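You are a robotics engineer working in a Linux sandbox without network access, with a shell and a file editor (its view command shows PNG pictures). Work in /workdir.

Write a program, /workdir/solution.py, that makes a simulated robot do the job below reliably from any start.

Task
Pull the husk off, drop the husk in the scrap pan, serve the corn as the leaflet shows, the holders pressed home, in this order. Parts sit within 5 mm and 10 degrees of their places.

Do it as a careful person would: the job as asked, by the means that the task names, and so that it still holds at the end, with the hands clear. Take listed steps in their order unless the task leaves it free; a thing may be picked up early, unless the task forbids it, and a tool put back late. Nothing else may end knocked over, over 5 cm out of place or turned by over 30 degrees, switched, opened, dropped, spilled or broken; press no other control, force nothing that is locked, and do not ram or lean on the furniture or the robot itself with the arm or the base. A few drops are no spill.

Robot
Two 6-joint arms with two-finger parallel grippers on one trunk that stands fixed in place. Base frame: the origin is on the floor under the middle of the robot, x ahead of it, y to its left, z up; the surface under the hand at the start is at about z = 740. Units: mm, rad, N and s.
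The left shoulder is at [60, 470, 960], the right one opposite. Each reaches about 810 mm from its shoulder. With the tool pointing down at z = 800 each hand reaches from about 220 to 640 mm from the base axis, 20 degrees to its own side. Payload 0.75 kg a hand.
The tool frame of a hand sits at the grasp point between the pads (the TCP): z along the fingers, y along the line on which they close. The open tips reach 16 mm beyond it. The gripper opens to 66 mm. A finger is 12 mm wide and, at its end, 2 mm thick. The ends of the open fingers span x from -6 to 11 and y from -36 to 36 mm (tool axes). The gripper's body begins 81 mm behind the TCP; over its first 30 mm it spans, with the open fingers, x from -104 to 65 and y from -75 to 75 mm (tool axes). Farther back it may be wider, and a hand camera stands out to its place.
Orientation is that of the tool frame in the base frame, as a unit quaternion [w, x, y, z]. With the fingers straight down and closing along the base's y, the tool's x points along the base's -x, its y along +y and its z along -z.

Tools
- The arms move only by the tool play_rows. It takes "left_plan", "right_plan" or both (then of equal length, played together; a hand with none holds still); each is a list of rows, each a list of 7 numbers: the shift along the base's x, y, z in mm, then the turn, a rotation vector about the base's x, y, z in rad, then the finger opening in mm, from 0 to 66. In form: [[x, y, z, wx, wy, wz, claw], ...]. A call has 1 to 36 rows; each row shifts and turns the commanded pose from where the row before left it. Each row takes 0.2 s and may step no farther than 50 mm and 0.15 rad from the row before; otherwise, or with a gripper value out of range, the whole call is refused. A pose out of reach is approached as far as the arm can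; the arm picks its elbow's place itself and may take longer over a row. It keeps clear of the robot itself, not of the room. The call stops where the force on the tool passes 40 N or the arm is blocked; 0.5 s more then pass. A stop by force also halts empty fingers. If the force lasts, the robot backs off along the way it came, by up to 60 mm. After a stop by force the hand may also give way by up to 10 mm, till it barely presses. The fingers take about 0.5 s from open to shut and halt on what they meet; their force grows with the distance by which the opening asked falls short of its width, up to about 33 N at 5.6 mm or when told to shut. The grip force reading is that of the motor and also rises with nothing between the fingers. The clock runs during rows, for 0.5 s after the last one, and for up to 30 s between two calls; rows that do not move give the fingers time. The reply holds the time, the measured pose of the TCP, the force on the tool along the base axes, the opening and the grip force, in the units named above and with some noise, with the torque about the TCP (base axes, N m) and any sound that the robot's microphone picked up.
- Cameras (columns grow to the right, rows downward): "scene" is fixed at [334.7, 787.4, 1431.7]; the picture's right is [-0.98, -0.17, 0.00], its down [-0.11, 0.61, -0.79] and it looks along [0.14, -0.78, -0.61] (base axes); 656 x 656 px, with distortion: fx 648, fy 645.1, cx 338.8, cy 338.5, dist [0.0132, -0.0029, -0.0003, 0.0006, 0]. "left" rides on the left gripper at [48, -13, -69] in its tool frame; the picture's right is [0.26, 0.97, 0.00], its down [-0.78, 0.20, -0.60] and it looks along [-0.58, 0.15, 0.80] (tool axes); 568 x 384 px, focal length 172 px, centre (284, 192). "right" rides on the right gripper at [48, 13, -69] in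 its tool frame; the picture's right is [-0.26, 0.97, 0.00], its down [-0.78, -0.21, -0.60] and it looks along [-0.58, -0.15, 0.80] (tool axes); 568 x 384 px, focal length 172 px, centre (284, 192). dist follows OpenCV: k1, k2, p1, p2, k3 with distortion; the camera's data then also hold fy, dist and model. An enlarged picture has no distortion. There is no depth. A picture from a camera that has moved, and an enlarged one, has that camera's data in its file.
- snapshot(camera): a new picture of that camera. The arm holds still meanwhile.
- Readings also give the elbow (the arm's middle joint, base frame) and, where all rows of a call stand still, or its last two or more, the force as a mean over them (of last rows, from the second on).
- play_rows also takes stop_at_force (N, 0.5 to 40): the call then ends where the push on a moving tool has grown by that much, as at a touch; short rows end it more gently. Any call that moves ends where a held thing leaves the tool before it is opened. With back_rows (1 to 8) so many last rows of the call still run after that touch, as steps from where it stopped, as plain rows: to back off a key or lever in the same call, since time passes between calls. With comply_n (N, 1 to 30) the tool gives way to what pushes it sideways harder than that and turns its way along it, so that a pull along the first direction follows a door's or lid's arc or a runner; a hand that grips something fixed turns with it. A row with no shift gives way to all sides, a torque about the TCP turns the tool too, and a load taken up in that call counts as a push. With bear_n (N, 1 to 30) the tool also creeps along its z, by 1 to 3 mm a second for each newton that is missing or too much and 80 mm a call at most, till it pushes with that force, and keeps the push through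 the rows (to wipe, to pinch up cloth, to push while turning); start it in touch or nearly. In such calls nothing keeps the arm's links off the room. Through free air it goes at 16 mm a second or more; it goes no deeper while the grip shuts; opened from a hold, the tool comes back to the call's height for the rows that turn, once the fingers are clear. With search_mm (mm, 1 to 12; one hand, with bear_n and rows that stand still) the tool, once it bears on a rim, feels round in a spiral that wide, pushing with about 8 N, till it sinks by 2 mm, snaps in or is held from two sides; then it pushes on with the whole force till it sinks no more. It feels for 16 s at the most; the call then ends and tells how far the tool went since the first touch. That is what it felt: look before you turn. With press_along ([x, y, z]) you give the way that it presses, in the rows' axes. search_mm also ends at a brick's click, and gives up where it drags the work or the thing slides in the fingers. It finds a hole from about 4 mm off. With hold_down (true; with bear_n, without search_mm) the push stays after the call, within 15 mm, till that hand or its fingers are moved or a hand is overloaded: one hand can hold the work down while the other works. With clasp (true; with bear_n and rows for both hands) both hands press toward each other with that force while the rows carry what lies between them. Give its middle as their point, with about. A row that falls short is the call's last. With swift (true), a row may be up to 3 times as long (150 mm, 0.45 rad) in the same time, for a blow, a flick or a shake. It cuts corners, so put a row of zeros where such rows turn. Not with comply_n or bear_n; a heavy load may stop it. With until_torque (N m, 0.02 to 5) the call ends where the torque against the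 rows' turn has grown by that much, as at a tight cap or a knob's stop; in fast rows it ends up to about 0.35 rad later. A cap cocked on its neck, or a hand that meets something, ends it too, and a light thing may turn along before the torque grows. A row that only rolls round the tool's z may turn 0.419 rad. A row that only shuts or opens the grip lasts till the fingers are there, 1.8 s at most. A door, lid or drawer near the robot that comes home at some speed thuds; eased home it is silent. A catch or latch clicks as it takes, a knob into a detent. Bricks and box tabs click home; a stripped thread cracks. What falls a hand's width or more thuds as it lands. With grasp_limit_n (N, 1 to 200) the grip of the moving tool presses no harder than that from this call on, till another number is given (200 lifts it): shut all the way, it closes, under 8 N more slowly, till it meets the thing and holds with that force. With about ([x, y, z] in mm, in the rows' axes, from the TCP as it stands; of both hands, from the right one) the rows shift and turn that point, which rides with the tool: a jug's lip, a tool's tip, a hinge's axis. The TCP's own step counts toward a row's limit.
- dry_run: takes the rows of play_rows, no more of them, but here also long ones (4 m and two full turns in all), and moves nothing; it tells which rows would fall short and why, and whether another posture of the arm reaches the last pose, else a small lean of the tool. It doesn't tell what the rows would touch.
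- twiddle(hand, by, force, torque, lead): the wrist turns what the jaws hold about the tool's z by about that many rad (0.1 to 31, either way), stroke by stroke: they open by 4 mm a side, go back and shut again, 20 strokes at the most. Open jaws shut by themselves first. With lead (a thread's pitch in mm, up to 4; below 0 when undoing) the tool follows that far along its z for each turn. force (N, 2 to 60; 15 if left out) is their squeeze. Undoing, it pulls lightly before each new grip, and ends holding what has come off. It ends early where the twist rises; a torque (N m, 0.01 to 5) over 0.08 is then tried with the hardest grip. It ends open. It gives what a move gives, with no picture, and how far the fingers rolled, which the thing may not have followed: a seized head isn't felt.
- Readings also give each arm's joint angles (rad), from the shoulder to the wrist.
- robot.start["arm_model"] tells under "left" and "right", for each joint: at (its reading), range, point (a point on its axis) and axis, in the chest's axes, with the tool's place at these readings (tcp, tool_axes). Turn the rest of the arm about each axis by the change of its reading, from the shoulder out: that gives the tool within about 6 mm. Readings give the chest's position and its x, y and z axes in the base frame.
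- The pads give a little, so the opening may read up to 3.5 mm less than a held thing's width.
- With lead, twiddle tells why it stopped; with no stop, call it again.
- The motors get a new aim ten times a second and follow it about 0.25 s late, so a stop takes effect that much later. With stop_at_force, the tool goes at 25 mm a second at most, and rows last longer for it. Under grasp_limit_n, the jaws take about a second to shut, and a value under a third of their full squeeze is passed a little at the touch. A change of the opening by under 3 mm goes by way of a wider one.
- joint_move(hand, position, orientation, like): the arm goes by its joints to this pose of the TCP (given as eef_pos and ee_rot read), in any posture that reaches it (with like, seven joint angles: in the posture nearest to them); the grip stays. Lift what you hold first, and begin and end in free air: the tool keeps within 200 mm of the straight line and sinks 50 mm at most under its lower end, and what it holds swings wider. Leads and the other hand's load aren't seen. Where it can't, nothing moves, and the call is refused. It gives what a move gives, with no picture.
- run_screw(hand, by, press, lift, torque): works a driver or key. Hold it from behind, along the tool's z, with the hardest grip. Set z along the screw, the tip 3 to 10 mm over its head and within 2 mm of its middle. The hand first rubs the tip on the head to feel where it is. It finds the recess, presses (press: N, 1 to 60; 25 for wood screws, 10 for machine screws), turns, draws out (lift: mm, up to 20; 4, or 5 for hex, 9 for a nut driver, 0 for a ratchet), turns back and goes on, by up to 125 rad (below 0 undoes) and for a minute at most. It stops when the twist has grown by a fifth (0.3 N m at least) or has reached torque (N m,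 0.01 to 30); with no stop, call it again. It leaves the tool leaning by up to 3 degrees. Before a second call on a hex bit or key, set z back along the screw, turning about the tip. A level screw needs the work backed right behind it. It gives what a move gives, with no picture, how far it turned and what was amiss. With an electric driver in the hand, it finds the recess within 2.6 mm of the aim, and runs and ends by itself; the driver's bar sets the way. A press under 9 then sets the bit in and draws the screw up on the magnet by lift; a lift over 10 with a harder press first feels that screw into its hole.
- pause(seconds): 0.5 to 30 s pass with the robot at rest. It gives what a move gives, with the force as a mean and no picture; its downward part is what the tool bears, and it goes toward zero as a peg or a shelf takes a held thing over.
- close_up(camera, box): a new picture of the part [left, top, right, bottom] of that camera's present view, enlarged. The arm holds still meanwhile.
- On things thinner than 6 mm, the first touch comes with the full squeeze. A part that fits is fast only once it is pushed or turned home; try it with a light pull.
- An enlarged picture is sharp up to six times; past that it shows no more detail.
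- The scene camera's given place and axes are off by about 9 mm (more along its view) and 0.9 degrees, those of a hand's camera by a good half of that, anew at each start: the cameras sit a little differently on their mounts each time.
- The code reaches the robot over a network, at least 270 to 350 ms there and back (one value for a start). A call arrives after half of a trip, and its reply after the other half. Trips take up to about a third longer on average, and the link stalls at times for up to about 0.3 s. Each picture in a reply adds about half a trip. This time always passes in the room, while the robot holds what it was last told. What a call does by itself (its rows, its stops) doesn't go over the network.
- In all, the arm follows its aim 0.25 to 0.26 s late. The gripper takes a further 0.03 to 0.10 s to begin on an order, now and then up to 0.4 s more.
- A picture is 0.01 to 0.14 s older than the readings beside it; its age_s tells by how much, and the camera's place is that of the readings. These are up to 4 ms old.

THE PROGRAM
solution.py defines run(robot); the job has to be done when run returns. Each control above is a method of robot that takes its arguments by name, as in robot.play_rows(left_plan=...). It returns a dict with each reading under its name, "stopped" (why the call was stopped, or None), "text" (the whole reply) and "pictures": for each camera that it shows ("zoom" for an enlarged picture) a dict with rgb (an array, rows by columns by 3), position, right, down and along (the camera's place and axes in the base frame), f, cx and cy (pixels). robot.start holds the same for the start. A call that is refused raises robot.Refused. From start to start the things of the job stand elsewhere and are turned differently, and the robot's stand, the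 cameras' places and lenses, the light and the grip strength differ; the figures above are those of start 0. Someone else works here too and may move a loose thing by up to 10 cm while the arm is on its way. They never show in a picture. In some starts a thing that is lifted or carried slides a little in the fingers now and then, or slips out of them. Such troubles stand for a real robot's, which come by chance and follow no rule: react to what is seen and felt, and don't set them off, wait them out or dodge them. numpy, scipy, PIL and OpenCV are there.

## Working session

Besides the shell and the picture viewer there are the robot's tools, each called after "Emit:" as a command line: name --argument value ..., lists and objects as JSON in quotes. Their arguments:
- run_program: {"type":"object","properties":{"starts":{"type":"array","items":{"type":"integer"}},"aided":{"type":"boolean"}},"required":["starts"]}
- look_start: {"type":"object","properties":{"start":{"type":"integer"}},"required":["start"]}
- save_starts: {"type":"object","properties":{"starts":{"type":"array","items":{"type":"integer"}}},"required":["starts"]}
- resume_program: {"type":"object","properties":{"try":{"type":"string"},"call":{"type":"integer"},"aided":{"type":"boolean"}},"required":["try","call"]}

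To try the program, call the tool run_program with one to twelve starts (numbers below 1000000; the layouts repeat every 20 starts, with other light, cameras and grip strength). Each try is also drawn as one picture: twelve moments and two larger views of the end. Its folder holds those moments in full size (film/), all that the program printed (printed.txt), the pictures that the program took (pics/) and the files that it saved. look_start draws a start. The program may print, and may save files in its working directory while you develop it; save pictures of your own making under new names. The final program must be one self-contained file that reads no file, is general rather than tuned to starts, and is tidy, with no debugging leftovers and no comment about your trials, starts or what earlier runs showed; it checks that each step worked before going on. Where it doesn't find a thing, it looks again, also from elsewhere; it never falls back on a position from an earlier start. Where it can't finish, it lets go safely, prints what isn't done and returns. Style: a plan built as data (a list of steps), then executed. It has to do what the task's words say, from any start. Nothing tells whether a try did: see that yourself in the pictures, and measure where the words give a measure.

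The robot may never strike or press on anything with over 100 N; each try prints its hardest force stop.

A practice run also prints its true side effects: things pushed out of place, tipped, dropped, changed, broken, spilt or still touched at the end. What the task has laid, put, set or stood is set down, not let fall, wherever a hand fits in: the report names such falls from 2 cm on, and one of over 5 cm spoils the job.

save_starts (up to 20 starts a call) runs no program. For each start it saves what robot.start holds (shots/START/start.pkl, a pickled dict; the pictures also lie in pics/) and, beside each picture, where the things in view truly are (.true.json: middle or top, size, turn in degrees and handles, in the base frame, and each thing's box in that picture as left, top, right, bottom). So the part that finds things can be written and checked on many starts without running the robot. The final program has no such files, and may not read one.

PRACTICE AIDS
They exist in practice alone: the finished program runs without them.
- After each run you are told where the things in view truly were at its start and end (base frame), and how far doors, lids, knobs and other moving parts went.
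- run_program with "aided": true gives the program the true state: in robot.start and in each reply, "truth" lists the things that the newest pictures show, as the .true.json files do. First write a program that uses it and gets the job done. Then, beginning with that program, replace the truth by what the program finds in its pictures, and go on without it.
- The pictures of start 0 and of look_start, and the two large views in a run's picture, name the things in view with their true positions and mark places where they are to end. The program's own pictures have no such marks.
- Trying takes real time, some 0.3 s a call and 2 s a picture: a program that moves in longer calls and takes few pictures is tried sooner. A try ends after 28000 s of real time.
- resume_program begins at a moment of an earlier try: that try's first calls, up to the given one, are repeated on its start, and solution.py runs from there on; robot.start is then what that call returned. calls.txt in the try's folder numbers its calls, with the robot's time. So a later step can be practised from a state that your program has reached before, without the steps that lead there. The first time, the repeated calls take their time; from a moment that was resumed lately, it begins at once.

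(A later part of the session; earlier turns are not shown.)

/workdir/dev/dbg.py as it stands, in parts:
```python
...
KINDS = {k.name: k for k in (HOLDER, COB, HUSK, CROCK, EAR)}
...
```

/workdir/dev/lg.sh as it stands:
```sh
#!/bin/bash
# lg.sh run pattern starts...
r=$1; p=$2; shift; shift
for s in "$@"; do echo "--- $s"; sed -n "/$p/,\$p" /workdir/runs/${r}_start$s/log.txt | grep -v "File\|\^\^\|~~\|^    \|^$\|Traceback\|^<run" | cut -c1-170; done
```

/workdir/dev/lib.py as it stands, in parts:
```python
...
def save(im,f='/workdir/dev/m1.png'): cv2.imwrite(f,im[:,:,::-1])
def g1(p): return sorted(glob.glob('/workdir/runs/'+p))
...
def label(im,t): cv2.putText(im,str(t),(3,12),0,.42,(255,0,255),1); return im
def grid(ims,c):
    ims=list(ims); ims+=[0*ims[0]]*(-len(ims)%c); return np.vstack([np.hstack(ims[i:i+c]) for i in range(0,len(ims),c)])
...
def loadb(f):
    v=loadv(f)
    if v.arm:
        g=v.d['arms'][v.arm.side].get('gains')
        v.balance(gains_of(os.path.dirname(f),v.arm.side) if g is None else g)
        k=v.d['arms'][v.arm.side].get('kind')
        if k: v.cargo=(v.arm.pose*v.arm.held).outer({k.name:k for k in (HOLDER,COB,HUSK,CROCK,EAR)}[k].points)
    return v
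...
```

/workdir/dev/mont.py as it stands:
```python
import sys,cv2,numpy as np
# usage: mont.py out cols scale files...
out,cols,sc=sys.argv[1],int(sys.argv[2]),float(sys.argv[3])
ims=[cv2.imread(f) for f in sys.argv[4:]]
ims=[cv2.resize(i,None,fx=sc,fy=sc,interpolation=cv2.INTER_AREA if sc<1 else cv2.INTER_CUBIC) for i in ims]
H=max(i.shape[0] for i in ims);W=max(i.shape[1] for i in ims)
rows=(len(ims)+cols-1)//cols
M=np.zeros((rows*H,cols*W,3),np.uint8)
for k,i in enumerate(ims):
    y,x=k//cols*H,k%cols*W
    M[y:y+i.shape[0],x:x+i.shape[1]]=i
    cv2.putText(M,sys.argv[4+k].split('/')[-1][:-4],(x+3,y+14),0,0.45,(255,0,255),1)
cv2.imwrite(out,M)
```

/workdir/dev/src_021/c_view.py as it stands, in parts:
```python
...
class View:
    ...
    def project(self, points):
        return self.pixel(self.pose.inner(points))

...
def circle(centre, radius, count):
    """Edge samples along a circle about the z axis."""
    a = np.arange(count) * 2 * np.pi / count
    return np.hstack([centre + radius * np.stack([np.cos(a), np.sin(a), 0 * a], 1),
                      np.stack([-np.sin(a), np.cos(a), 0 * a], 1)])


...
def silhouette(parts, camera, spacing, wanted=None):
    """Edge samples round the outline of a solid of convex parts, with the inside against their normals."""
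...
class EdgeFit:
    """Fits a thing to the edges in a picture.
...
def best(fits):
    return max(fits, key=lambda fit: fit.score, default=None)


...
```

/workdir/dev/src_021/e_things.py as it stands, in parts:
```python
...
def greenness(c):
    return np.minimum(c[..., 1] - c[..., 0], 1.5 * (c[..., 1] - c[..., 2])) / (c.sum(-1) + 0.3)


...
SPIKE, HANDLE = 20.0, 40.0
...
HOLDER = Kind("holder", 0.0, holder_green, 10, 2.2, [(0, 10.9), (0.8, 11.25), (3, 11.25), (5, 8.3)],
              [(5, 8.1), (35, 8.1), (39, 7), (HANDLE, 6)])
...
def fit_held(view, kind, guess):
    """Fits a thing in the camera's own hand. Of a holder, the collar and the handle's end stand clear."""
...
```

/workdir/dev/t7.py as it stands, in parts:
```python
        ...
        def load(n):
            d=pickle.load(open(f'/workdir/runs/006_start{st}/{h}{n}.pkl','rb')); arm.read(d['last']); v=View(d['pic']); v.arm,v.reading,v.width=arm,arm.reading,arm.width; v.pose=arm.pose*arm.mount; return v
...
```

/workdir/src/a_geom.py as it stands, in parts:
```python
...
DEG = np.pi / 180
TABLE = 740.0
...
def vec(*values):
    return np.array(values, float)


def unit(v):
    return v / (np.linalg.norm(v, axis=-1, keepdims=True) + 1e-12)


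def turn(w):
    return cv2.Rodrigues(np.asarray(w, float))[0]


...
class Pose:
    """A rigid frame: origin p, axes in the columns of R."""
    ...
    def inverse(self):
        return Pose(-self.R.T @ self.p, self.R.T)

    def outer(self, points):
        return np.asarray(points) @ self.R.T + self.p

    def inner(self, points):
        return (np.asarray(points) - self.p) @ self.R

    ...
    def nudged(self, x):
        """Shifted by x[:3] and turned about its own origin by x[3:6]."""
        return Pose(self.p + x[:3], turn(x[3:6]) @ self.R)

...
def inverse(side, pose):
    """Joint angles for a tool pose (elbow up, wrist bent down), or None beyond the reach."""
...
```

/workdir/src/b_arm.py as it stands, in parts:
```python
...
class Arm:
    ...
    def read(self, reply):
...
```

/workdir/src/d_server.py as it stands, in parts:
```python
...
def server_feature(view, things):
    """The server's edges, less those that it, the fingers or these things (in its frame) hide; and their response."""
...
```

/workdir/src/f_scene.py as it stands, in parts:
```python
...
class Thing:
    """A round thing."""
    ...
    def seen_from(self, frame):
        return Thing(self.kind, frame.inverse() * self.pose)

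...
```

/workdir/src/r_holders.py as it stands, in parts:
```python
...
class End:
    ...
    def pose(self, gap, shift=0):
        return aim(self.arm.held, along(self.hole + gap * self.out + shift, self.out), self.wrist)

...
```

```bash
cd /workdir && dev/lg.sh 024 "lay cob 1" 58 | cut -c1-130; dev/lg.sh 024 "#148" 47 | cut -c1-130
```

```text
--- 58
[195s #93] ===== lay cob 1 in its groove
[201s #95] see cob v024 [(0.9)] [ 0.3 -2.1  0. ]
[210s #100] shut left cob 44.1 [ 1.3 -0.7 -0.3]
[213s #102] server v025 0.27 34 [ 1.5 -0.7 -0.8  0.   0.   0. ]
[217s #104] server v026 0.32 225 [ 1.1 -1.  -0.1 -0.  -0.1 -0. ]
[224s #107] server v027 0.81 555 [ 1.1 -1.  -1.1  0.  -0.2  0. ]
[232s #110] server v028 0.85 97 [ 3.5  0.7  0.6 -0.   0.  -0.1]
[232s #110] held cob v028 0.88 [-0.9 -1.9  1.4] 61.0
[244s #118] hover [-0.9 -0.3 -0.7]
[249s #121] set down [ 1.2 -1.1  2.1] [-1.2  0.4  2.7]
[252s #124] server v029 0.76 193 [-0.8  0.6  0.6  0.   0.2 -0. ]
[252s #125] see cob v030 [(0.95)] [-1.3 -0.7  0.1]
[252s #125] cob off [ 1.6 -0.1] -1.31297919107989
[252s #125] ===== press the holders of cob 1 home
[258s #128] see holder v031 [(0.51), (0.51), (0.54)] [ 0.5  0.9 -0. ]
[268s #134] shut right holder 14.9 [ 0.   0.8 -0.4]
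[280s #138] see holder v032 [(0.64)] [ 0.7 -0.1  0.9]
[284s #140] shut left holder 14.9 [ 0.9 -0.9  0.5]
[290s #144] see holder v033 [(0.5), (0.52), (0.64)] [ 1.4 -0.3 -0. ]
[300s #147] shut right holder 14.7 [0.1 1.2 0.8]
[309s #150] held holder v034 0.86 [ 1.4 -1.6 -2.6] 70.0
[309s #150] wrist [ 0.  0. 57.] [17.2 -1.6 10.4]
[317s #153] held holder v035 0.88 [-0.6  1.2 -0.8] 68.0
[317s #153] wrist [ 0.  0. 57.] [22.1  1.2 15. ]
[320s #155] held holder v036 0.85 [-0.5  0.2  1.4] 69.0
[320s #155] hole left v036 [-0.8 -1.   0. ]
[320s #156] held holder v037 0.9 [-0.2  0.1  0.5] 67.0
[320s #156] hole right v037 [-0.3  1.4  0. ]
[322s #157] push None 25.2:26.6[0.3 0.9]F-4.3 25.2:24.7[1.4 1. ]F-2.3
[324s #158] push None 23.7:23.9[-0.4 -0.1]F1.7 23.7:24.6[-0.4 -0.5]F-4.6
[325s #159] push None 22.6:21.9[-0.9 -0.6]F2.3 22.6:22.6[-0.6  0.6]F-2.5
[327s #160] push None 21.8:20.9[-0.4 -0.1]F1.5 21.8:21.3[0.1 0.7]F-3.0
[328s #161] push None 21.5:21.4[-0.5  0.2]F2.7
[331s #164] push 0 20.0:21.2[-0.1  0.2]F2.9 20.0:20.3[0.2 0.6]F-3.9
[332s #165] push 1 18.0:20.6[-0. -0.]F3.9 18.0:18.8[1.  0.1]F-3.4
[334s #166] push 2 15.0:17.5[ 0.4 -0.3]F4.2 15.0:16.2[ 0.5 -0.5]F-4.3
[334s #167] likeness 0.96 -1.2
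[334s #167] depth left 0 2.6
[334s #168] likeness 0.94 0.6
[334s #168] depth right 0 4.6
[337s #169] push 2 10.1:14.6[ 0.8 -0.8]F6.6 11.9:14.1[ 0.9 -0.5]F-6.1
[338s #170] push 6 7.6:8.3[-0.   1.7]F7.1 8.4:7.9[0.  2.3]F-6.9
[340s #171] push 6 5.2:7.6[0.6 0.5]F9.0 4.8:6.7[ 0.5 -0.2]F-9.2
[341s #172] push 9 2.6:7.0[1.6 0.7]F11.5 1.4:4.0[ 0.7 -0.6]F-11.9
[341s #173] TEXT heard: snap, snap
[343s #173] push 13 0.5:2.3[-1.6  1.5]F15.4 -0.5:-1.3[-1.8  1.7]F-16.5
[344s #174] push 6 0.3:0.9[-0.2  0.8]F9.1 -0.3:-0.7[-0.1  0.3]F-2.9
[346s #175] push 0 0.5:1.3[-0.2 -0.6]F-0.8 -0.5:-0.9[0.2 0.1]F-3.7
[347s #176] push 0 0.6:2.3[-1.5 -0.3]F-4.5 -0.6:-1.3[0.3 0.4]F-0.3
[358s #183] server v042 0.82 329 [-0.8 -0.5 -0.3 -0.1  0.2  0.1]
[358s #184] see cob v043 [(0.7)] [-1.1 -0.3  0. ]
[358s #184] cob off [1. 1.] -0.33548704581291844
[358s #185] collar v044 0.54 [ 0.5  0.  75.4]
[358s #186] collar v045 0.53 [  1.    0.1 -75.3]
--- 47
[297s #148] push 1 17.5:19.7[ 0.3 -1.4]F7.0
[299s #149] push 2 14.5:18.3[ 0.1 -1.6]F8.6
[299s #150] likeness 0.95 -1.5
[299s #150] depth left -1.5 0.6
[301s #152] held holder v039 0.8 [ 0.  -0.1 -0.1] 67.0
[301s #152] hole left v039 [ 2.  -1.7  0. ]
[303s #153] push None 22.9:24.6[0.  1.1]F4.0
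[304s #154] push None 21.4:20.9[-0.3  1.9]F3.8
[306s #155] push None 20.3:20.8[-0.   1.8]F3.2
[307s #156] push None 19.5:19.4[0.3 1.4]F3.8
[309s #158] push 0 17.7:19.0[0.2 1.1]F5.3
[311s #159] push 1 15.7:19.0[0.2 0.9]F7.0
[312s #160] push 2 12.7:18.4[-0.2  0.6]F9.7
[312s #161] likeness 0.97 -0.6
[312s #161] depth left 1.5 -0.3
[314s #163] held holder v042 0.77 [-0.2  0.1  0.4] 67.0
[314s #163] hole left v042 [ 0.2 -2.7  0. ]
[316s #164] push None 22.4:23.1[-0.3 -1. ]F3.6
[318s #165] push None 20.9:21.7[ 0. -0.]F3.6
[319s #166] push None 19.8:19.6[1.  0.7]F3.8
[321s #167] push None 19.0:19.1[-0.7  0.4]F2.9
[322s #168] push None 18.7:18.7[-0.7  0.3]F5.8
[324s #169] push None 18.7:19.1[ 0.9 -0.1]F2.8
[325s #170] push None 18.7:18.6[0.3 0. ]F4.4
[327s #172] push 0 17.2:18.5[0.2 0.2]F4.2
[328s #173] push 1 15.2:18.4[ 0.1 -0.2]F9.0
[330s #174] push 2 12.2:17.3[ 0.5 -1.3]F9.6
[330s #175] likeness 0.95 -0.9
[330s #175] depth left 0 0.3
[332s #177] held holder v045 0.76 [-0.4  0.3  1. ] 66.0
[332s #177] hole left v045 [ 0.3 -1.7  0. ]
[334s #178] push None 22.0:23.8[1.  3.3]F-3.3
[336s #179] push None 20.5:20.9[-1.4  2.6]F3.1
[337s #180] push None 19.4:19.3[-1.   3.1]F3.6
[338s #181] push None 18.6:18.4[0.1 3. ]F2.7
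[340s #183] push 0 16.8:18.0[0.4 1.9]F5.8
[342s #184] push 1 14.8:17.9[0.2 1.7]F8.4
[343s #185] push 2 11.8:17.0[0.4 2. ]F9.1
[343s #186] likeness 0.97 -1.8
[343s #186] depth left 3 -0.4
[346s #188] held holder v048 0.75 [-0.1  0.2  0.3] 65.0
[346s #188] hole left v048 [ 0.8 -1.2  0. ]
[348s #189] push None 21.7:22.9[-0.1 -3.5]F2.4
[349s #190] push None 20.2:21.2[-0.6 -3.2]F2.9
[350s #191] push None 19.1:18.8[ 0.3 -2.1]F3.0
[352s #192] push None 18.3:17.5[ 0.6 -2.6]F3.8
[353s #193] push None 18.0:17.9[-1.6 -2.6]F2.0
[355s #194] push None 18.0:18.3[-0.2 -3.2]F2.8
[356s #195] push None 18.0:18.1[-0.1 -3.2]F1.2
[358s #197] push 0 16.5:17.7[ 0.3 -3. ]F5.1
[360s #198] push 1 14.5:17.7[ 0.2 -3.2]F8.1
[361s #199] push 2 11.5:16.9[ 0.6 -4.3]F11.7
[361s #200] likeness 0.94 -0.3
[361s #200] depth left -3 0.4
[363s #202] held holder v051 0.66 [-0.3  0.3  0.8] 65.0
[363s #202] hole left v051 [ 1.2 -1.1  0. ]
[365s #203] push None 22.2:23.9[1.7 0.1]F3.1
[367s #204] push None 20.7:20.0[-1.4  1. ]F3.0
[368s #205] push None 19.6:19.2[-0.6 -0.3]F2.4
[370s #206] push None 18.8:19.2[0.4 0.2]F3.6
[371s #207] push None 18.5:18.4[-0.5  0.7]F1.9
[372s #208] push None 18.5:18.4[-0.3  0.7]F1.2
[374s #210] push 0 17.0:17.7[0.2 1.1]F4.5
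[376s #211] push 1 15.0:17.4[0.2 1. ]F7.6
[377s #212] push 2 12.0:16.4[ 0.2 -0.7]F10.0
[377s #213] likeness 0.96 -2.1
[377s #213] depth left 0.8 0.7
[379s #215] held holder v054 0.89 [ 2.7 -2.3 -9.4] 84.0
[379s #215] hole left v054 [-0.1 -0.3  0. ]
[382s #216] push None 21.6:24.0[ 0.5 -1.7]F4.0
[383s #217] push None 20.1:20.5[ 0.1 -0.7]F3.2
[385s #218] push None 19.0:19.3[-0.7 -0.7]F3.1
[386s #219] push None 18.2:17.9[-0.1 -0.8]F4.0
[388s #221] push 0 16.4:17.8[-0.3 -0.8]F7.2
[390s #222] push 1 14.4:17.6[-0.2 -0.9]F9.3
[391s #223] push 2 11.4:17.2[-0.2 -2.3]F11.8
[391s #224] likeness 0.96 -0.6
[391s #224] depth left -0.8 -0.7
[393s #226] held holder v057 0.96 [-0.3  0.1 -0.4] 87.0
[393s #226] hole left v057 [ 0.9 -2.2  0. ]
[395s #227] push None 21.8:23.0[0.1 4.8]F3.9
[397s #228] push None 20.3:19.9[-0.3  5.2]F3.3
[398s #229] push None 19.2:19.3[-0.2  4.8]F3.2
[400s #230] push None 18.4:19.1[-0.1  4.9]F2.9
[402s #232] push 0 16.6:18.1[0.1 3.9]F5.5
[403s #233] push 1 14.6:17.2[0.5 3.9]F5.8
[404s #234] push 2 11.6:12.7[0.3 5.8]F6.2
[404s #235] likeness 0.90 0.0
[404s #235] depth left 4.5 4.8
[406s #236] push 2 7.8:9.8[0.1 4.2]F6.6 10.9:12.6[-2.2 -0.6]F2.0
[408s #237] push 4 7.0:8.5[-0.3  4.2]F6.1 8.7:10.2[-0.8  0.1]F-6.2
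[409s #238] push 6 5.2:7.4[0.1 5.4]F11.3 4.8:7.8[1.6 1.6]F-10.1
[411s #239] push 9 3.0:5.0[1.1 4.8]F15.1 1.0:7.4[1.7 0.6]F-12.7
[411s #240] TEXT heard: snap, snap
[412s #240] push 14 2.3:1.8[-0.4  6.3]F18.2 -2.3:0.7[-0.5  1.5]F-17.2
[414s #241] push 7 2.7:2.9[-0.1  4.3]F3.9 -2.7:-0.4[ 0.4 -0.5]F-9.1
[415s #242] push 0 2.6:3.4[-1.5  3.4]F2.9 -2.6:-1.1[-1.1 -0.9]F-2.8
[417s #243] push 0 2.2:3.2[-1.3  3.5]F4.8 -2.2:-0.9[-0.  -0.2]F1.3
[428s #250] server v060 0.71 199 [-0.2 -0.6  0.1 -0.1  0.1 -0.2]
[428s #251] see cob v061 [(0.8)] [0.7 1.  0. ]
[428s #251] cob off [-1.8 -0.1] 0.8230058051833637
[428s #252] collar v062 0.53 [-0.3  0.  76.2]
[428s #253] collar v063 0.54 [ -2.3   0.1 -75. ]
```

```bash
cd /workdir/dev && cat > t49.py <<'EOF'
exec(open('lib.py').read())
run=sys.argv[1]
for f in g1(run+'/v*_see_hole.png')+g1(run+'/v*_see_held.png'):
    v=loadb(f); a=v.arm
    if v.d['arms'][a.side]['kind']!='holder': continue
    est=a.pose*a.held; mid=est.outer([0,0,10])
    T=[t for t in v.truth if t['name']=='corn holder']
    if not T: continue
    t=min(T,key=lambda t:np.linalg.norm(np.array(t['centre'])-mid))
    fit=fit_held(v,HOLDER,est); mid2=fit.pose.outer([0,0,10])
    print(os.path.basename(f),'prior',np.array(t['centre'])-mid,'fit',np.array(t['centre'])-mid2,'tilt',t.get('tilt'),'est',round(np.arccos(fit.pose.R[2,2])/DEG),round(fit.quality,2))
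EOF
python3 t49.py 024_start47; python3 t49.py 024_start51; python3 t49.py 024_start58; cd ..; python3 dev/mont.py dev/m1.png 3 0.8 runs/024_start47/v026*.png runs/024_start47/v028*.png runs/024_start47/v030*.png runs/024_start47/v039*.png runs/024_start47/v051*.png runs/024_start47/v054*.png
```

```text
v030_left_see_hole.png prior [-1.34  1.3   0.75] fit [-0.99  1.42  0.69] tilt 97 est 90 0.81
v031_right_see_hole.png prior [-0.42  0.32 -0.33] fit [-0.91  0.2  -0.89] tilt 88 est 90 0.74
v036_left_see_hole.png prior [-1.79  1.76  0.22] fit [-1.5   1.82  0.41] tilt 97 est 90 0.78
v039_left_see_hole.png prior [-0.82  0.98  1.16] fit [-0.9   0.97  1.11] tilt 98 est 90 0.8
v042_left_see_hole.png prior [-0.84  1.05  1.23] fit [-0.71  1.09  1.54] tilt 98 est 89 0.77
v045_left_see_hole.png prior [-0.56  2.13  1.68] fit [-0.27  2.28  2.55] tilt 101 est 89 0.76
v048_left_see_hole.png prior [-0.43  1.86  2.09] fit [-0.24  1.91  2.32] tilt 102 est 89 0.75
v051_left_see_hole.png prior [-0.12  1.68  2.83] fit [0.1  1.8  3.62] tilt 104 est 89 0.66
v054_left_see_hole.png prior [0.33 2.93 3.58] fit [0.72 3.2  4.76] tilt 108 est 89 0.54
v057_left_see_hole.png prior [-2.56  0.88 -2.83] fit [-2.37  0.57 -2.74] tilt 91 est 92 0.96
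v028_left_see_held.png prior [-1.23  2.33  1.98] fit [-1.9   1.17  0.42] tilt 94 est 87 0.82
v029_right_see_held.png prior [-0.72  0.75  0.92] fit [-0.85  0.51  0.16] tilt 89 est 91 0.81
v039_left_see_hole.png prior [-2.14  2.22  1.04] fit [-1.89  2.23  0.96] tilt 91 est 90 0.78
v040_right_see_hole.png prior [ 2.28  2.29 -0.21] fit [ 2.21  2.38 -0.34] tilt 93 est 92 0.75
v045_left_see_hole.png prior [-2.24  2.5   1.7 ] fit [-2.26  2.56  1.44] tilt 90 est 90 0.82
v037_left_see_held.png prior [-1.71 -0.09  1.21] fit [-2.88  1.81  0.39] tilt 88 est 87 0.87
v038_right_see_held.png prior [2.54 2.17 2.41] fit [3.22 2.37 0.42] tilt 90 est 87 0.74
v036_left_see_hole.png prior [-0.06 -1.57 -1.  ] fit [ 0.19 -1.58  0.21] tilt 90 est 88 0.85
v037_right_see_hole.png prior [-0.89 -3.92  0.47] fit [-0.92 -3.86  0.91] tilt 91 est 89 0.9
v034_left_see_held.png prior [ 1.44 -2.16  2.31] fit [-0.04 -1.58 -0.55] tilt 90 est 90 0.86
v035_right_see_held.png prior [-0.33 -4.03  0.9 ] fit [-1.47 -3.1   0.31] tilt 91 est 90 0.88
```

View /workdir/dev/m1.png

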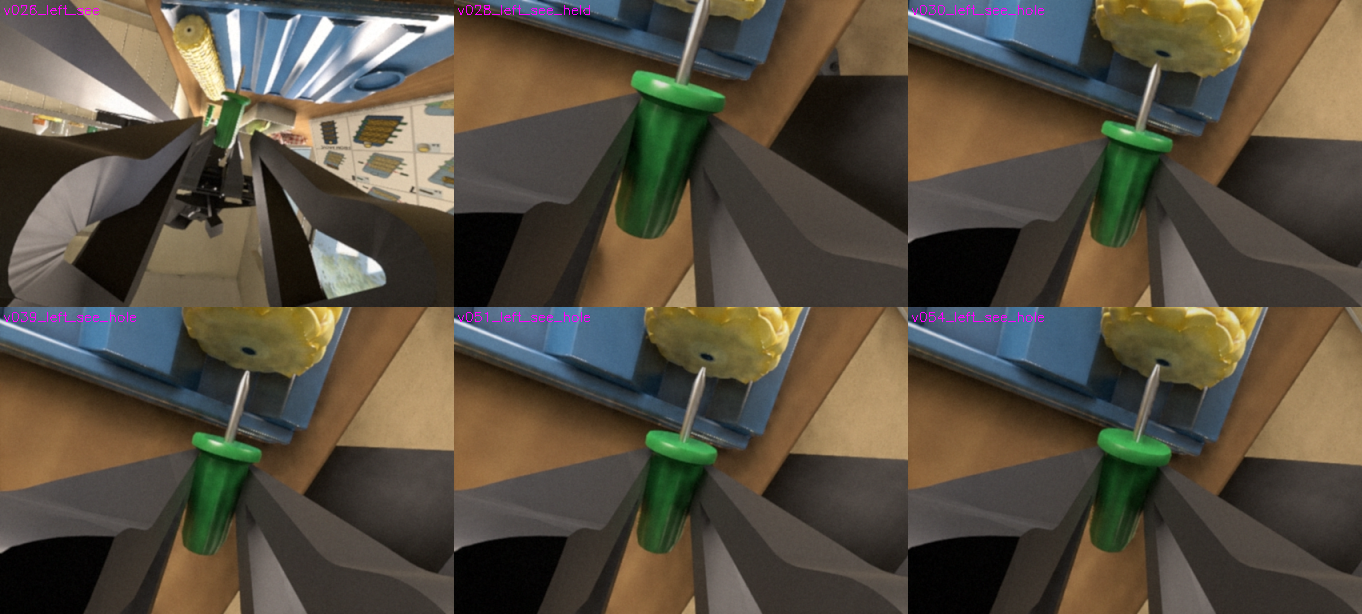

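```bash
cd /workdir/dev && cat > t50.py <<'EOF'
exec(open('lib.py').read())
def dataset():
    out=[]
    for f in g1('0[12]*/v*_see_hole.pkl')+g1('0[12]*/v*_see_held.pkl'):
        d=pickle.load(open(f,'rb'))
        if not d['truth'] or d['arms'][d['side']].get('kind')!='holder' or not d['arms'][d['side']].get('held'): continue
        try: v=loadb(f[:-4]+'.png')
        except Exception as e: continue
        a=v.arm; est=a.pose*a.held; mid=est.outer([0,0,10])
        T=[t for t in v.truth if t['name']=='corn holder']
        if not T: continue
        t=min(T,key=lambda t:np.linalg.norm(np.array(t['centre'])-mid))
        if np.linalg.norm(np.array(t['centre'])-mid)>15: continue
        v.est,v.t=est,t; out.append(v)
    return out
if __name__=='__main__':
    D=dataset(); print(len(D)); 
    import collections; print(collections.Counter(v.name.split('/')[-2] for v in D))
    print(D[-1].t)
    ims=[]
    for v in D[::max(1,len(D)//24)][:24]:
        c=v.project(v.est.outer([0,0,0])); s=v.f/np.linalg.norm(v.est.p-v.pose.p)/6
        M=np.array([[1/s,0,110-c[0]/s],[0,1/s,140-c[1]/s]]); im=cv2.warpAffine(v.rgb,M,(220,230))
        eye=unit(v.est.inner(v.pose.p)); 
        ims.append(label(im,f"{v.name.split('/')[-2][:3]} {v.arm.side[0]} view {np.arcsin(-eye[2])/DEG+v.t['tilt']-np.arccos(v.est.R[2,2])/DEG:.0f}"))
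    save(grid(ims,6))
EOF
python3 t50.py
```

```text
81
Counter({'021_start40': 19, '024_start47': 12, '021_start47': 11, '021_start51': 10, '020_start11': 8, '018_start0': 6, '019_start2': 6, '024_start51': 5, '024_start58': 4})
{'name': 'corn holder', 'centre': [322.0, -79.0, 803.0], 'size': [22.0, 22.0, 60.0], 'yaw': 174.0, 'tilt': 91, 'foot_top_z': [787.0, 818.0]}
```

View /workdir/dev/m1.png

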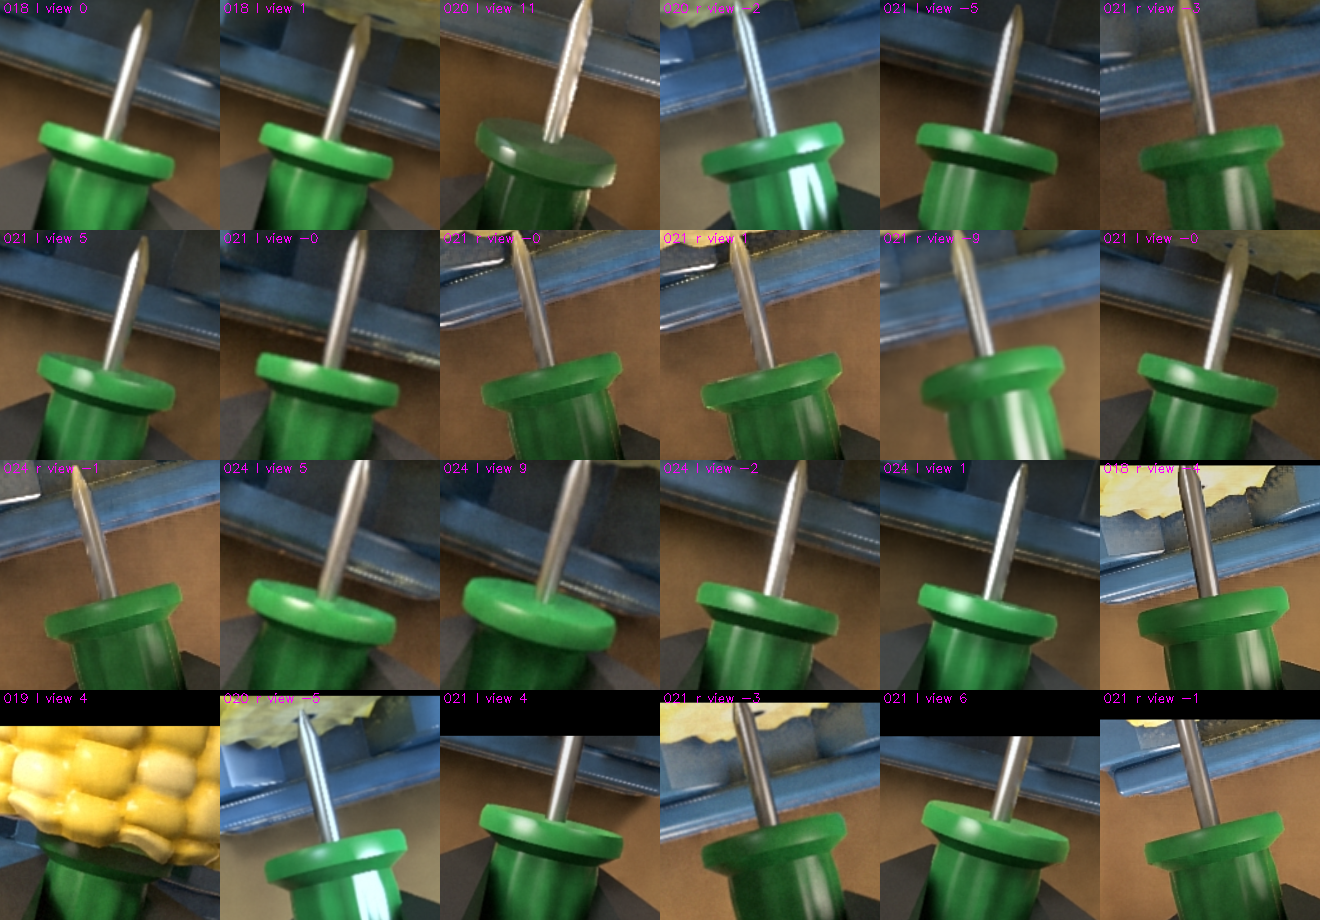

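```bash
cd /workdir/dev && cat > t51.py <<'EOF'
exec(open('t50.py').read().split("if __name__")[0])
D=[v for v in dataset() if 'see_hole' in v.name or not v.name.split('/')[-2].startswith('019')]
def fit_pose2(view, guess, doubt, features, reaches, x0=np.zeros(5), noise=1.0):
    def pose(x): return guess * Pose(np.zeros(3), np.eye(3)).nudged(np.r_[x * doubt, 0])
    fit = EdgeFit(view, lambda x: pose(x).inverse() * view.pose, x0, features, reaches, noise=noise)
    fit.pose, fit.quality = pose(fit.x), fit.share
    return fit
def ends(eye):
    edges = silhouette(HOLDER.parts, eye, 0.4)
    beside_spike = np.abs(np.cross(unit(eye.p * [1, 1, 0]), edges[:, :3])[:, 2]) > 3
    return edges[(edges[:, 2] < 4.5) & beside_spike | (edges[:, 2] > HANDLE - 2.5)]
def response(profile):
    green = np.pad(greenness(profile), ((0, 0), (2, 2)), "edge")
    return np.linalg.norm(profile[:, 2:] - profile[:, :-2], axis=-1) * (green[:, :-6] - green[:, 6:] > 0.03)
def make(z):
    RIM=circle(vec(0,0,z),11.25,120)
    def rim(eye): return RIM[RIM[:,:2]@unit(eye.p[:2])>4]
    return rim
def shade(sign):
    def r(profile):
        g=profile[...,1]; green=np.pad(greenness(profile),((0,0),(2,2)),'edge')
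        return (sign*(g[:,2:]-g[:,:-2]) if sign else abs(g[:,2:]-g[:,:-2]))*(np.minimum(green[:,:-6],green[:,6:])>0.03)
    return r
def variant(v,z=3,sign=1,tilts=(0,),ang=0.08,reaches=(5,3,2,1.2,0.7,0.6)):
    fits=[]
    for a in tilts:
        g=v.est*Pose(vec(0,0,15),np.eye(3))*Pose(np.zeros(3),turn(v.est.R.T@v.arm.pose.R[:,1]*a*DEG))*Pose(vec(0,0,-15),np.eye(3))
        f=fit_pose2(v,g,vec(2,2,2,.03,.03),[(ends,response)],reaches[:4])
        if z: f=fit_pose2(v,f.pose,vec(2,2,2,ang,.05),[(ends,response),(make(z),shade(sign))],(1.5,1,.7,.6,.5))
        fits.append(f)
    return best(fits)
def rate(name,fun,show=False):
    E=[];Q=[]
    for v in D:
        f=fun(v); tilt=np.arccos(f.pose.R[2,2])/DEG
        tipz=v.t['centre'][2]-30*np.cos(v.t['tilt']*DEG)
        E.append((tilt-v.t['tilt'],f.pose.outer([0,0,-20])[2]-tipz,f.pose.outer([0,0,10])[2]-v.t['centre'][2])); Q.append(f.quality)
        if show: print(v.name[-45:],np.array(E[-1]).round(1),round(f.quality,2))
    E=np.array(E); print(name,'mean',E.mean(0),'sd',E.std(0),'max',abs(E).max(0),'q',np.percentile(Q,[0,10,50]))
if __name__=='__main__':
    rate('old',lambda v: fit_held(v,HOLDER,v.est))
    for sign in (1,-1,0): rate(f'sign{sign}',lambda v: variant(v,3,sign))
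    for z in (2.5,3.5): rate(f'z{z}',lambda v: variant(v,z,0))
EOF
python3 t51.py
```

```text
old mean [-1.52 -1.35 -0.56] sd [3.91 3.69 3.08] max [18.99 20.85 25.32] q [0.26 0.76 0.84]
sign1 mean [-0.87 -0.79 -0.33] sd [4.19 4.15 3.36] max [19.73 23.46 27.34] q [0.26 0.61 0.74]
sign-1 mean [-1.59 -1.43 -0.6 ] sd [4.06 4.02 3.32] max [20.04 23.52 27.33] q [0.27 0.57 0.64]
sign0 mean [-0.91 -0.82 -0.35] sd [4.2  4.15 3.36] max [20.   23.48 27.34] q [0.26 0.61 0.74]
z2.5 mean [-1.   -0.99 -0.47] sd [4.4  4.26 3.36] max [19.59 23.48 27.34] q [0.26 0.59 0.65]
z3.5 mean [-2.51 -2.23 -0.92] sd [3.69 3.72 3.27] max [19.7  23.4  27.32] q [0.27 0.62 0.73]
```

```bash
cd /workdir/dev && cat > t52.py <<'EOF'
exec(open('t51.py').read().split("if __name__")[0])
ims=[]
for v in D:
    o=fit_held(v,HOLDER,v.est); fs=[o,variant(v,3,1),variant(v,3,1,(0,-10,10))]
    tipz=v.t['centre'][2]-30*np.cos(v.t['tilt']*DEG)
    r=[(np.arccos(f.pose.R[2,2])/DEG-v.t['tilt'],f.pose.outer([0,0,-20])[2]-tipz,f.quality) for f in fs]
    if max(abs(x[1]) for x in r)>1.8:
        print(v.name[-38:],' | '.join('%5.1f %5.1f %.2f'%x for x in r))
        c=v.project(v.est.outer([0,0,8])); s=v.f/np.linalg.norm(v.est.p-v.pose.p)/5
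        M=np.array([[1/s,0,110-c[0]/s],[0,1/s,100-c[1]/s]]); im=cv2.warpAffine(v.rgb,M,(220,280)); f=fs[2]
        for p,g in zip(f.at,f.good): cv2.circle(im,tuple((M@[*p,1]).astype(int).tolist()),1,(255,0,255) if g else (255,0,0),-1)
        ims.append(label(im,v.name.split('/')[-2][:3]+v.name.split('/')[-1][:6]+' %.1f'%r[2][0]))
save(grid(ims[:18],6))
EOF
python3 t52.py
```

```text
Traceback (most recent call last):
  File "/workdir/dev/t52.py", line 1, in <module>
    exec(open('t51.py').read().split("if __name__")[0])
    ~~~~^^^^^^^^^^^^^^^^^^^^^^^^^^^^^^^^^^^^^^^^^^^^^^^
  File "<string>", line 1
    exec(open('t50.py').read().split("
                                     ^
SyntaxError: unterminated string literal (detected at line 1)
```

View /workdir/dev/m1.png

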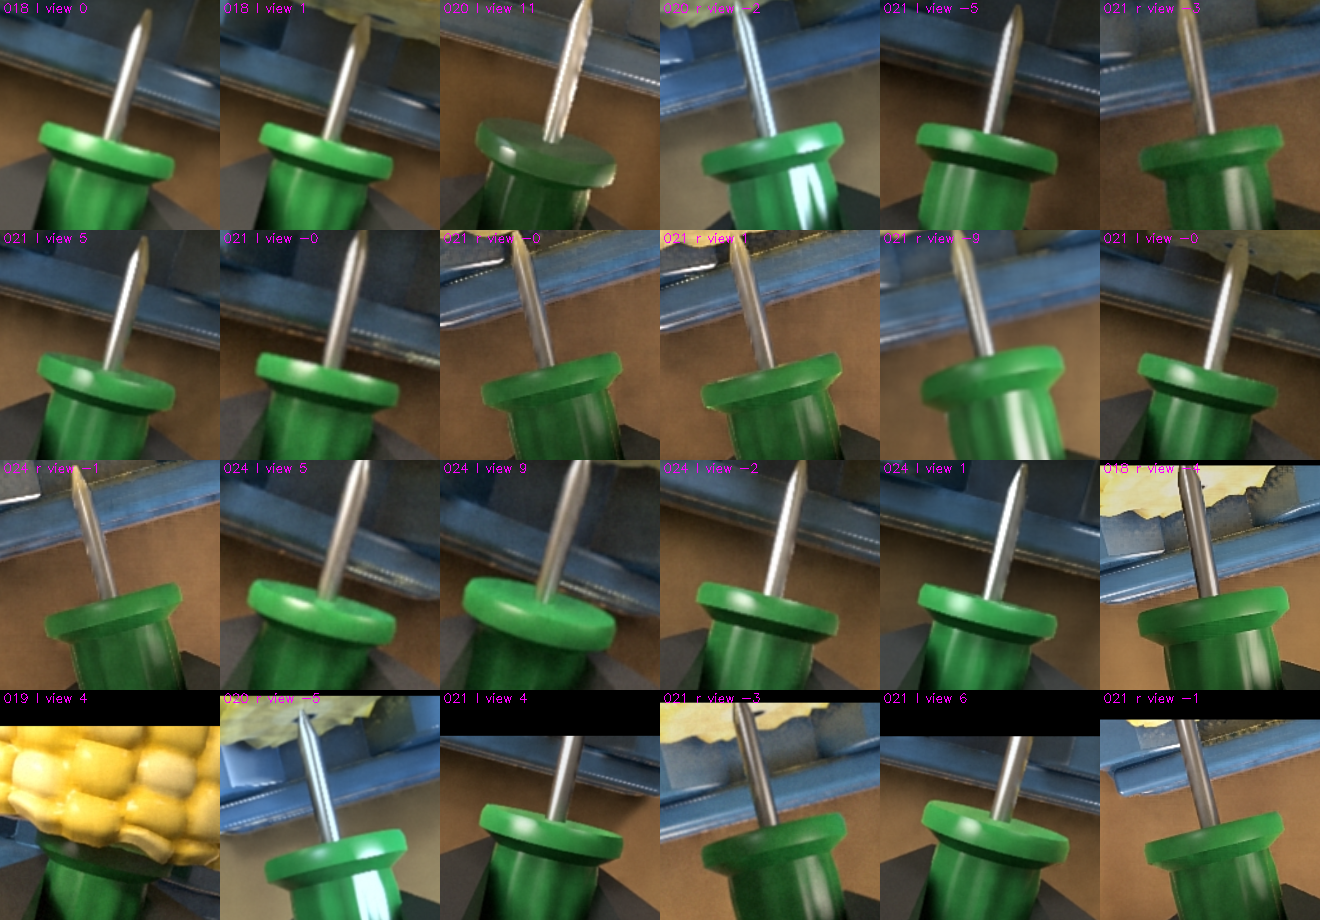

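```bash
cd /workdir/dev && sed -i '1s/.*/exec(open("t51.py").read().rsplit("if __name__",1)[0])/' t52.py && python3 t52.py
```

```text
r/runs/021_start40/v088_right_see_hole  -0.7  -2.0 0.80 |   0.2  -1.2 0.74 |   0.2  -1.2 0.74
ir/runs/021_start47/v029_left_see_hole  -1.1   1.0 0.84 |   1.8   3.5 0.83 |   1.8   3.5 0.83
r/runs/021_start47/v031_right_see_hole  -1.2  -1.8 0.86 |   0.6   0.0 0.74 |   1.4   0.8 0.75
r/runs/021_start47/v038_right_see_hole  -2.1  -2.3 0.89 |  -1.1  -1.4 0.75 |   0.6   0.5 0.75
r/runs/021_start47/v041_right_see_hole  -2.0  -2.0 0.88 |  -0.5  -0.4 0.78 |   0.6   0.8 0.76
r/runs/021_start47/v044_right_see_hole  -1.9  -2.1 0.89 |  -0.8  -0.9 0.77 |   0.6   0.5 0.76
r/runs/021_start47/v047_right_see_hole  -1.8  -2.3 0.86 |  -0.3  -1.1 0.74 |  -0.3  -1.1 0.75
r/runs/021_start47/v050_right_see_hole  -2.1  -2.1 0.90 |  -1.1  -1.3 0.78 |  -1.1  -1.3 0.78
ir/runs/024_start47/v030_left_see_hole  -7.0  -4.3 0.81 |  -6.9  -4.3 0.63 |   1.2   3.0 0.83
r/runs/024_start47/v031_right_see_hole   1.8   1.8 0.74 |   1.3   1.6 0.69 |   1.3   1.6 0.70
ir/runs/024_start47/v036_left_see_hole  -7.4  -4.3 0.78 |  -7.6  -4.5 0.60 |   1.6   3.5 0.81
ir/runs/024_start47/v039_left_see_hole  -8.1  -5.3 0.80 |  -8.2  -5.5 0.61 |   0.9   2.5 0.81
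ir/runs/024_start47/v042_left_see_hole  -8.6  -6.0 0.77 |  -9.0  -6.4 0.61 |   1.3   2.6 0.83
ir/runs/024_start47/v045_left_see_hole -12.1  -8.8 0.76 | -12.3  -9.1 0.60 |   0.9   2.5 0.84
ir/runs/024_start47/v048_left_see_hole -12.6  -8.9 0.75 | -12.5  -8.8 0.60 |   1.0   3.0 0.83
ir/runs/024_start47/v051_left_see_hole -14.6 -11.2 0.66 | -14.9 -11.5 0.51 |   1.1   2.6 0.84
ir/runs/024_start47/v054_left_see_hole -19.0 -14.6 0.54 | -19.7 -15.2 0.41 |   0.8   2.8 0.83
ir/runs/024_start47/v057_left_see_hole   1.1   3.3 0.96 |   1.1   3.3 0.90 |   1.1   3.3 0.89
ir/runs/024_start51/v039_left_see_hole  -0.6  -1.3 0.78 |   1.3   0.5 0.70 |   2.8   2.3 0.68
ir/runs/020_start11/v044_left_see_held  -0.1   2.2 0.27 |   3.3   4.8 0.28 |   3.3   4.8 0.28
r/runs/020_start11/v046_right_see_held  -5.7  -5.6 0.79 |  -8.5  -7.7 0.63 |  -8.5  -7.7 0.63
ir/runs/021_start40/v048_left_see_held   8.5 -20.8 0.26 |   7.4 -23.5 0.26 | -11.1 -30.4 0.33
ir/runs/021_start40/v066_left_see_held   0.7   1.7 0.85 |   0.8   2.0 0.82 |   0.8   2.0 0.82
ir/runs/021_start47/v027_left_see_held  -0.8   1.0 0.83 |   1.3   3.5 0.80 |   1.3   3.5 0.80
ir/runs/021_start47/v063_left_see_held   0.2   2.3 0.96 |   0.3   2.4 0.90 |   0.3   2.4 0.91
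ir/runs/021_start51/v032_left_see_held   0.9   1.6 0.91 |   1.4   2.0 0.84 |   1.4   2.0 0.84
ir/runs/024_start47/v028_left_see_held  -6.6  -3.9 0.82 |  -6.7  -4.0 0.63 |   1.5   3.2 0.83
```

```bash
cd /workdir/dev && python3 - <<'EOF'
exec(open('/workdir/dev/ed.py').read())
print(open('/workdir/dev/ed.py').read())
EOF
cat > t53.py <<'EOF'
exec(open("t51.py").read().rsplit("if __name__",1)[0])
def single(v,tilts=(0,-10,10),ang=.06):
    fits=[]
    for a in tilts:
        g=v.est*Pose(vec(0,0,15),np.eye(3))*Pose(np.zeros(3),turn(v.est.R.T@v.arm.pose.R[:,1]*a*DEG))*Pose(vec(0,0,-15),np.eye(3))
        fits.append(fit_pose2(v,g,vec(2,2,2,ang,ang),[(ends,response),(make(3),shade(1))],(5,3,2,1.2,.7,.6)))
    return best(fits)
for v in D:
    if 'see_hole' not in v.name: continue
    f=single(v); tipz=v.t['centre'][2]-30*np.cos(v.t['tilt']*DEG)
    n=int(v.name.split('/')[-1][1:4]); o=''
    nxt=[g for k in (1,2,3,4) for g in glob.glob(os.path.dirname(v.name)+f'/v{n+k:03d}_{v.arm.side}_*.png') if 'line_up' in g or 'enter' in g]
    if nxt:
        w=loadb(nxt[0]); known=w.server; spread=vec(5,5,4,.004,.004,.02)
        th=[Thing(KINDS[k],Pose(p,R)).seen_from(known) for k,p,R,_ in w.d['things']]+[Thing(HOLDER,a.pose*a.held).seen_from(known) for a in w.arms.values() if a.held]
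        fit=EdgeFit(w,lambda x: known.nudged(x*spread).inverse()*w.pose,np.zeros(6),[server_feature(w,th)],(7,4,2,1.2,.8))
        S=known.nudged(fit.x*spread); under=S.outer(known.inner(v.est.p)*[1,1,0])
        o=f'server {fit.share:.2f} {fit.score:.0f} dz {under[2]-TABLE:5.1f} {(fit.x*spread)[:2]}'
    print(v.name[-34:-9],'tilt %5.1f tip %5.1f mid %5.1f q %.2f'%(np.arccos(f.pose.R[2,2])/DEG-v.t['tilt'],f.pose.outer([0,0,-20])[2]-tipz,f.pose.outer([0,0,10])[2]-v.t['centre'][2],f.quality),o)
EOF
python3 t53.py
```

```text
def sub(f,a,b):
    s=open('/workdir/src/'+f).read(); assert s.count(a)==1,(f,a,s.count(a)); open('/workdir/src/'+f,'w').write(s.replace(a,b))
def fn(f,name,new):
    """replace a top-level def/class"""
    import re
    s=open('/workdir/src/'+f).read(); m=re.search(r'^(def|class) '+name+r'\b.*?(?=^\S|\Z)',s.replace('\n\n\n','\n\n\n'),re.S|re.M)
    a=m.start(); e=re.search(r'\n\n\n(?=\S)|\n*\Z',s[a:]); b=a+e.start()
    open('/workdir/src/'+f,'w').write((s[:a]+new.strip('\n')+s[b:]) if new.strip() else s[:a]+s[b:].lstrip('\n'))

runs/018_start0/v043_left tilt   1.5 tip   0.6 mid  -0.2 q 0.76 server 0.69 87 dz   1.9 [-0.79 -2.04]
uns/018_start0/v045_right tilt   0.1 tip   0.8 mid   0.7 q 0.76 server 0.58 75 dz   1.9 [-1.09 -0.18]
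runs/018_start0/v049_left tilt   1.1 tip   1.5 mid   0.9 q 0.75 
runs/018_start0/v050_left tilt   1.2 tip   1.3 mid   0.7 q 0.75 
runs/019_start2/v030_left tilt   0.8 tip   0.3 mid  -0.1 q 0.81 server 0.60 67 dz   1.7 [-1.75 -1.2 ]
uns/019_start2/v032_right tilt   0.5 tip   1.1 mid   0.8 q 0.80 server 0.58 63 dz   2.1 [-1.88  0.76]
uns/020_start11/v032_left tilt   0.7 tip   1.2 mid   0.8 q 0.79 server 0.44 35 dz   1.3 [-0.97 -1.73]
ns/020_start11/v034_right tilt   0.4 tip   0.1 mid  -0.1 q 0.79 server 0.52 85 dz   0.8 [-1.65  0.32]
ns/020_start11/v038_right tilt   0.7 tip   0.3 mid  -0.1 q 0.75 server 0.51 77 dz   0.8 [-1.1   0.11]
ns/020_start11/v041_right tilt  -0.1 tip  -0.2 mid  -0.1 q 0.78 server 0.48 72 dz   0.8 [-1.47  0.51]
uns/021_start40/v032_left tilt   0.7 tip   0.4 mid   0.0 q 0.77 server 0.68 100 dz   1.5 [-0.76 -1.78]
ns/021_start40/v034_right tilt  -0.1 tip  -0.8 mid  -0.8 q 0.70 server 0.52 68 dz   1.4 [-0.    0.16]
uns/021_start40/v050_left tilt   1.4 tip   1.3 mid   0.6 q 0.74 server 0.51 78 dz   1.5 [-0.37 -1.67]
ns/021_start40/v052_right tilt  -0.4 tip   0.1 mid   0.4 q 0.81 server 0.47 70 dz   1.5 [-0.14  0.31]
uns/021_start40/v068_left tilt   0.2 tip   1.1 mid   1.0 q 0.79 server 0.58 74 dz   1.6 [-0.39 -1.37]
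ns/021_start40/v070_right tilt  -1.4 tip  -1.2 mid  -0.5 q 0.81 server 0.49 68 dz   1.2 [0.19 0.59]
uns/021_start40/v086_left tilt   0.6 tip   0.7 mid   0.4 q 0.75 server 0.54 41 dz   2.0 [-0.14 -1.47]
ns/021_start40/v088_right tilt   0.2 tip  -1.2 mid  -1.2 q 0.76 server 0.45 41 dz   3.5 [ 0.37 -0.01]
uns/021_start40/v092_left tilt   0.9 tip   0.3 mid  -0.1 q 0.77 server 0.53 39 dz   2.8 [-0.27 -1.84]
uns/021_start40/v095_left tilt   0.8 tip   0.8 mid   0.4 q 0.82 server 0.61 43 dz   1.9 [-0.21 -1.86]
uns/021_start40/v098_left tilt   0.4 tip   1.2 mid   1.0 q 0.82 server 0.67 49 dz   2.4 [-0.11 -1.81]
uns/021_start47/v029_left tilt   1.7 tip   3.5 mid   2.6 q 0.84 server 0.54 54 dz   1.8 [-1.38 -2.45]
ns/021_start47/v031_right tilt   1.4 tip   0.9 mid   0.1 q 0.76 server 0.54 68 dz   1.4 [-1.26  0.81]
ns/021_start47/v035_right tilt   1.3 tip   1.3 mid   0.6 q 0.75 server 0.55 68 dz   1.6 [-1.45  0.93]
ns/021_start47/v038_right tilt   0.6 tip   0.5 mid   0.2 q 0.77 server 0.57 71 dz   1.7 [-1.34  0.8 ]
ns/021_start47/v041_right tilt   0.7 tip   0.8 mid   0.5 q 0.78 server 0.54 73 dz   1.4 [-1.32  0.79]
ns/021_start47/v044_right tilt   0.6 tip   0.5 mid   0.2 q 0.78 server 0.57 64 dz   1.7 [-0.66  0.52]
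ns/021_start47/v047_right tilt  -0.4 tip  -1.2 mid  -1.0 q 0.77 server 0.52 63 dz   1.6 [-1.3   0.98]
ns/021_start47/v050_right tilt  -1.1 tip  -1.3 mid  -0.8 q 0.81 server 0.55 62 dz   1.5 [-1.17  0.94]
uns/021_start51/v034_left tilt   1.5 tip   1.7 mid   0.9 q 0.79 server 0.55 47 dz   2.3 [-1.13 -0.49]
ns/021_start51/v036_right tilt   0.2 tip  -0.2 mid  -0.3 q 0.75 server 0.62 85 dz   0.9 [-1.02 -0.34]
uns/021_start51/v052_left tilt   1.3 tip   0.6 mid  -0.1 q 0.81 server 0.51 76 dz   1.6 [-1.95 -1.49]
ns/021_start51/v054_right tilt  -1.1 tip  -0.5 mid   0.1 q 0.84 server 0.50 65 dz   1.8 [-0.74  0.14]
uns/021_start51/v058_left tilt   1.2 tip  -0.2 mid  -0.9 q 0.81 
uns/021_start51/v059_left tilt   1.4 tip   0.7 mid  -0.1 q 0.82 
uns/024_start47/v030_left tilt   1.2 tip   2.9 mid   2.3 q 0.85 server 0.44 35 dz   1.8 [-0.04 -2.2 ]
ns/024_start47/v031_right tilt   1.3 tip   1.5 mid   0.8 q 0.72 server 0.80 120 dz   1.6 [-0.52  0.71]
uns/024_start47/v036_left tilt   1.5 tip   3.4 mid   2.6 q 0.82 server 0.47 39 dz   2.0 [ 0.2  -2.15]
uns/024_start47/v039_left tilt   0.9 tip   2.5 mid   2.0 q 0.82 server 0.43 38 dz   1.9 [ 0.17 -0.05]
uns/024_start47/v042_left tilt   1.3 tip   2.5 mid   1.9 q 0.84 server 0.52 44 dz   1.9 [-0.09 -1.98]
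uns/024_start47/v045_left tilt   0.9 tip   2.5 mid   2.0 q 0.85 server 0.43 38 dz   2.5 [0.42 0.66]
uns/024_start47/v048_left tilt   1.0 tip   3.0 mid   2.5 q 0.84 server 0.53 43 dz   1.8 [-0.04 -2.03]
uns/024_start47/v051_left tilt   1.1 tip   2.6 mid   2.0 q 0.86 server 0.39 34 dz   2.2 [0.62 0.5 ]
uns/024_start47/v054_left tilt  -7.9 tip  -3.9 mid   0.1 q 0.63 server 0.67 39 dz   1.7 [ 0.44 -1.52]
uns/024_start47/v057_left tilt   1.0 tip   3.2 mid   2.7 q 0.90 server 0.72 45 dz   1.3 [ 0.3  -1.72]
uns/024_start51/v039_left tilt   1.2 tip   0.5 mid  -0.2 q 0.74 server 0.35 43 dz   1.2 [-1.41 -1.26]
ns/024_start51/v040_right tilt   0.2 tip   0.9 mid   0.8 q 0.70 server 0.39 45 dz   1.6 [0.5  0.56]
uns/024_start51/v045_left tilt   1.5 tip   0.2 mid  -0.6 q 0.75 server 0.30 36 dz   1.2 [-0.71 -0.99]
uns/024_start58/v036_left tilt   0.6 tip   0.5 mid   0.2 q 0.74 server 0.71 95 dz   1.2 [-1.11 -2.21]
ns/024_start58/v037_right tilt  -0.8 tip  -1.0 mid  -0.6 q 0.79 server 0.57 71 dz   0.9 [-0.23  1.61]
```

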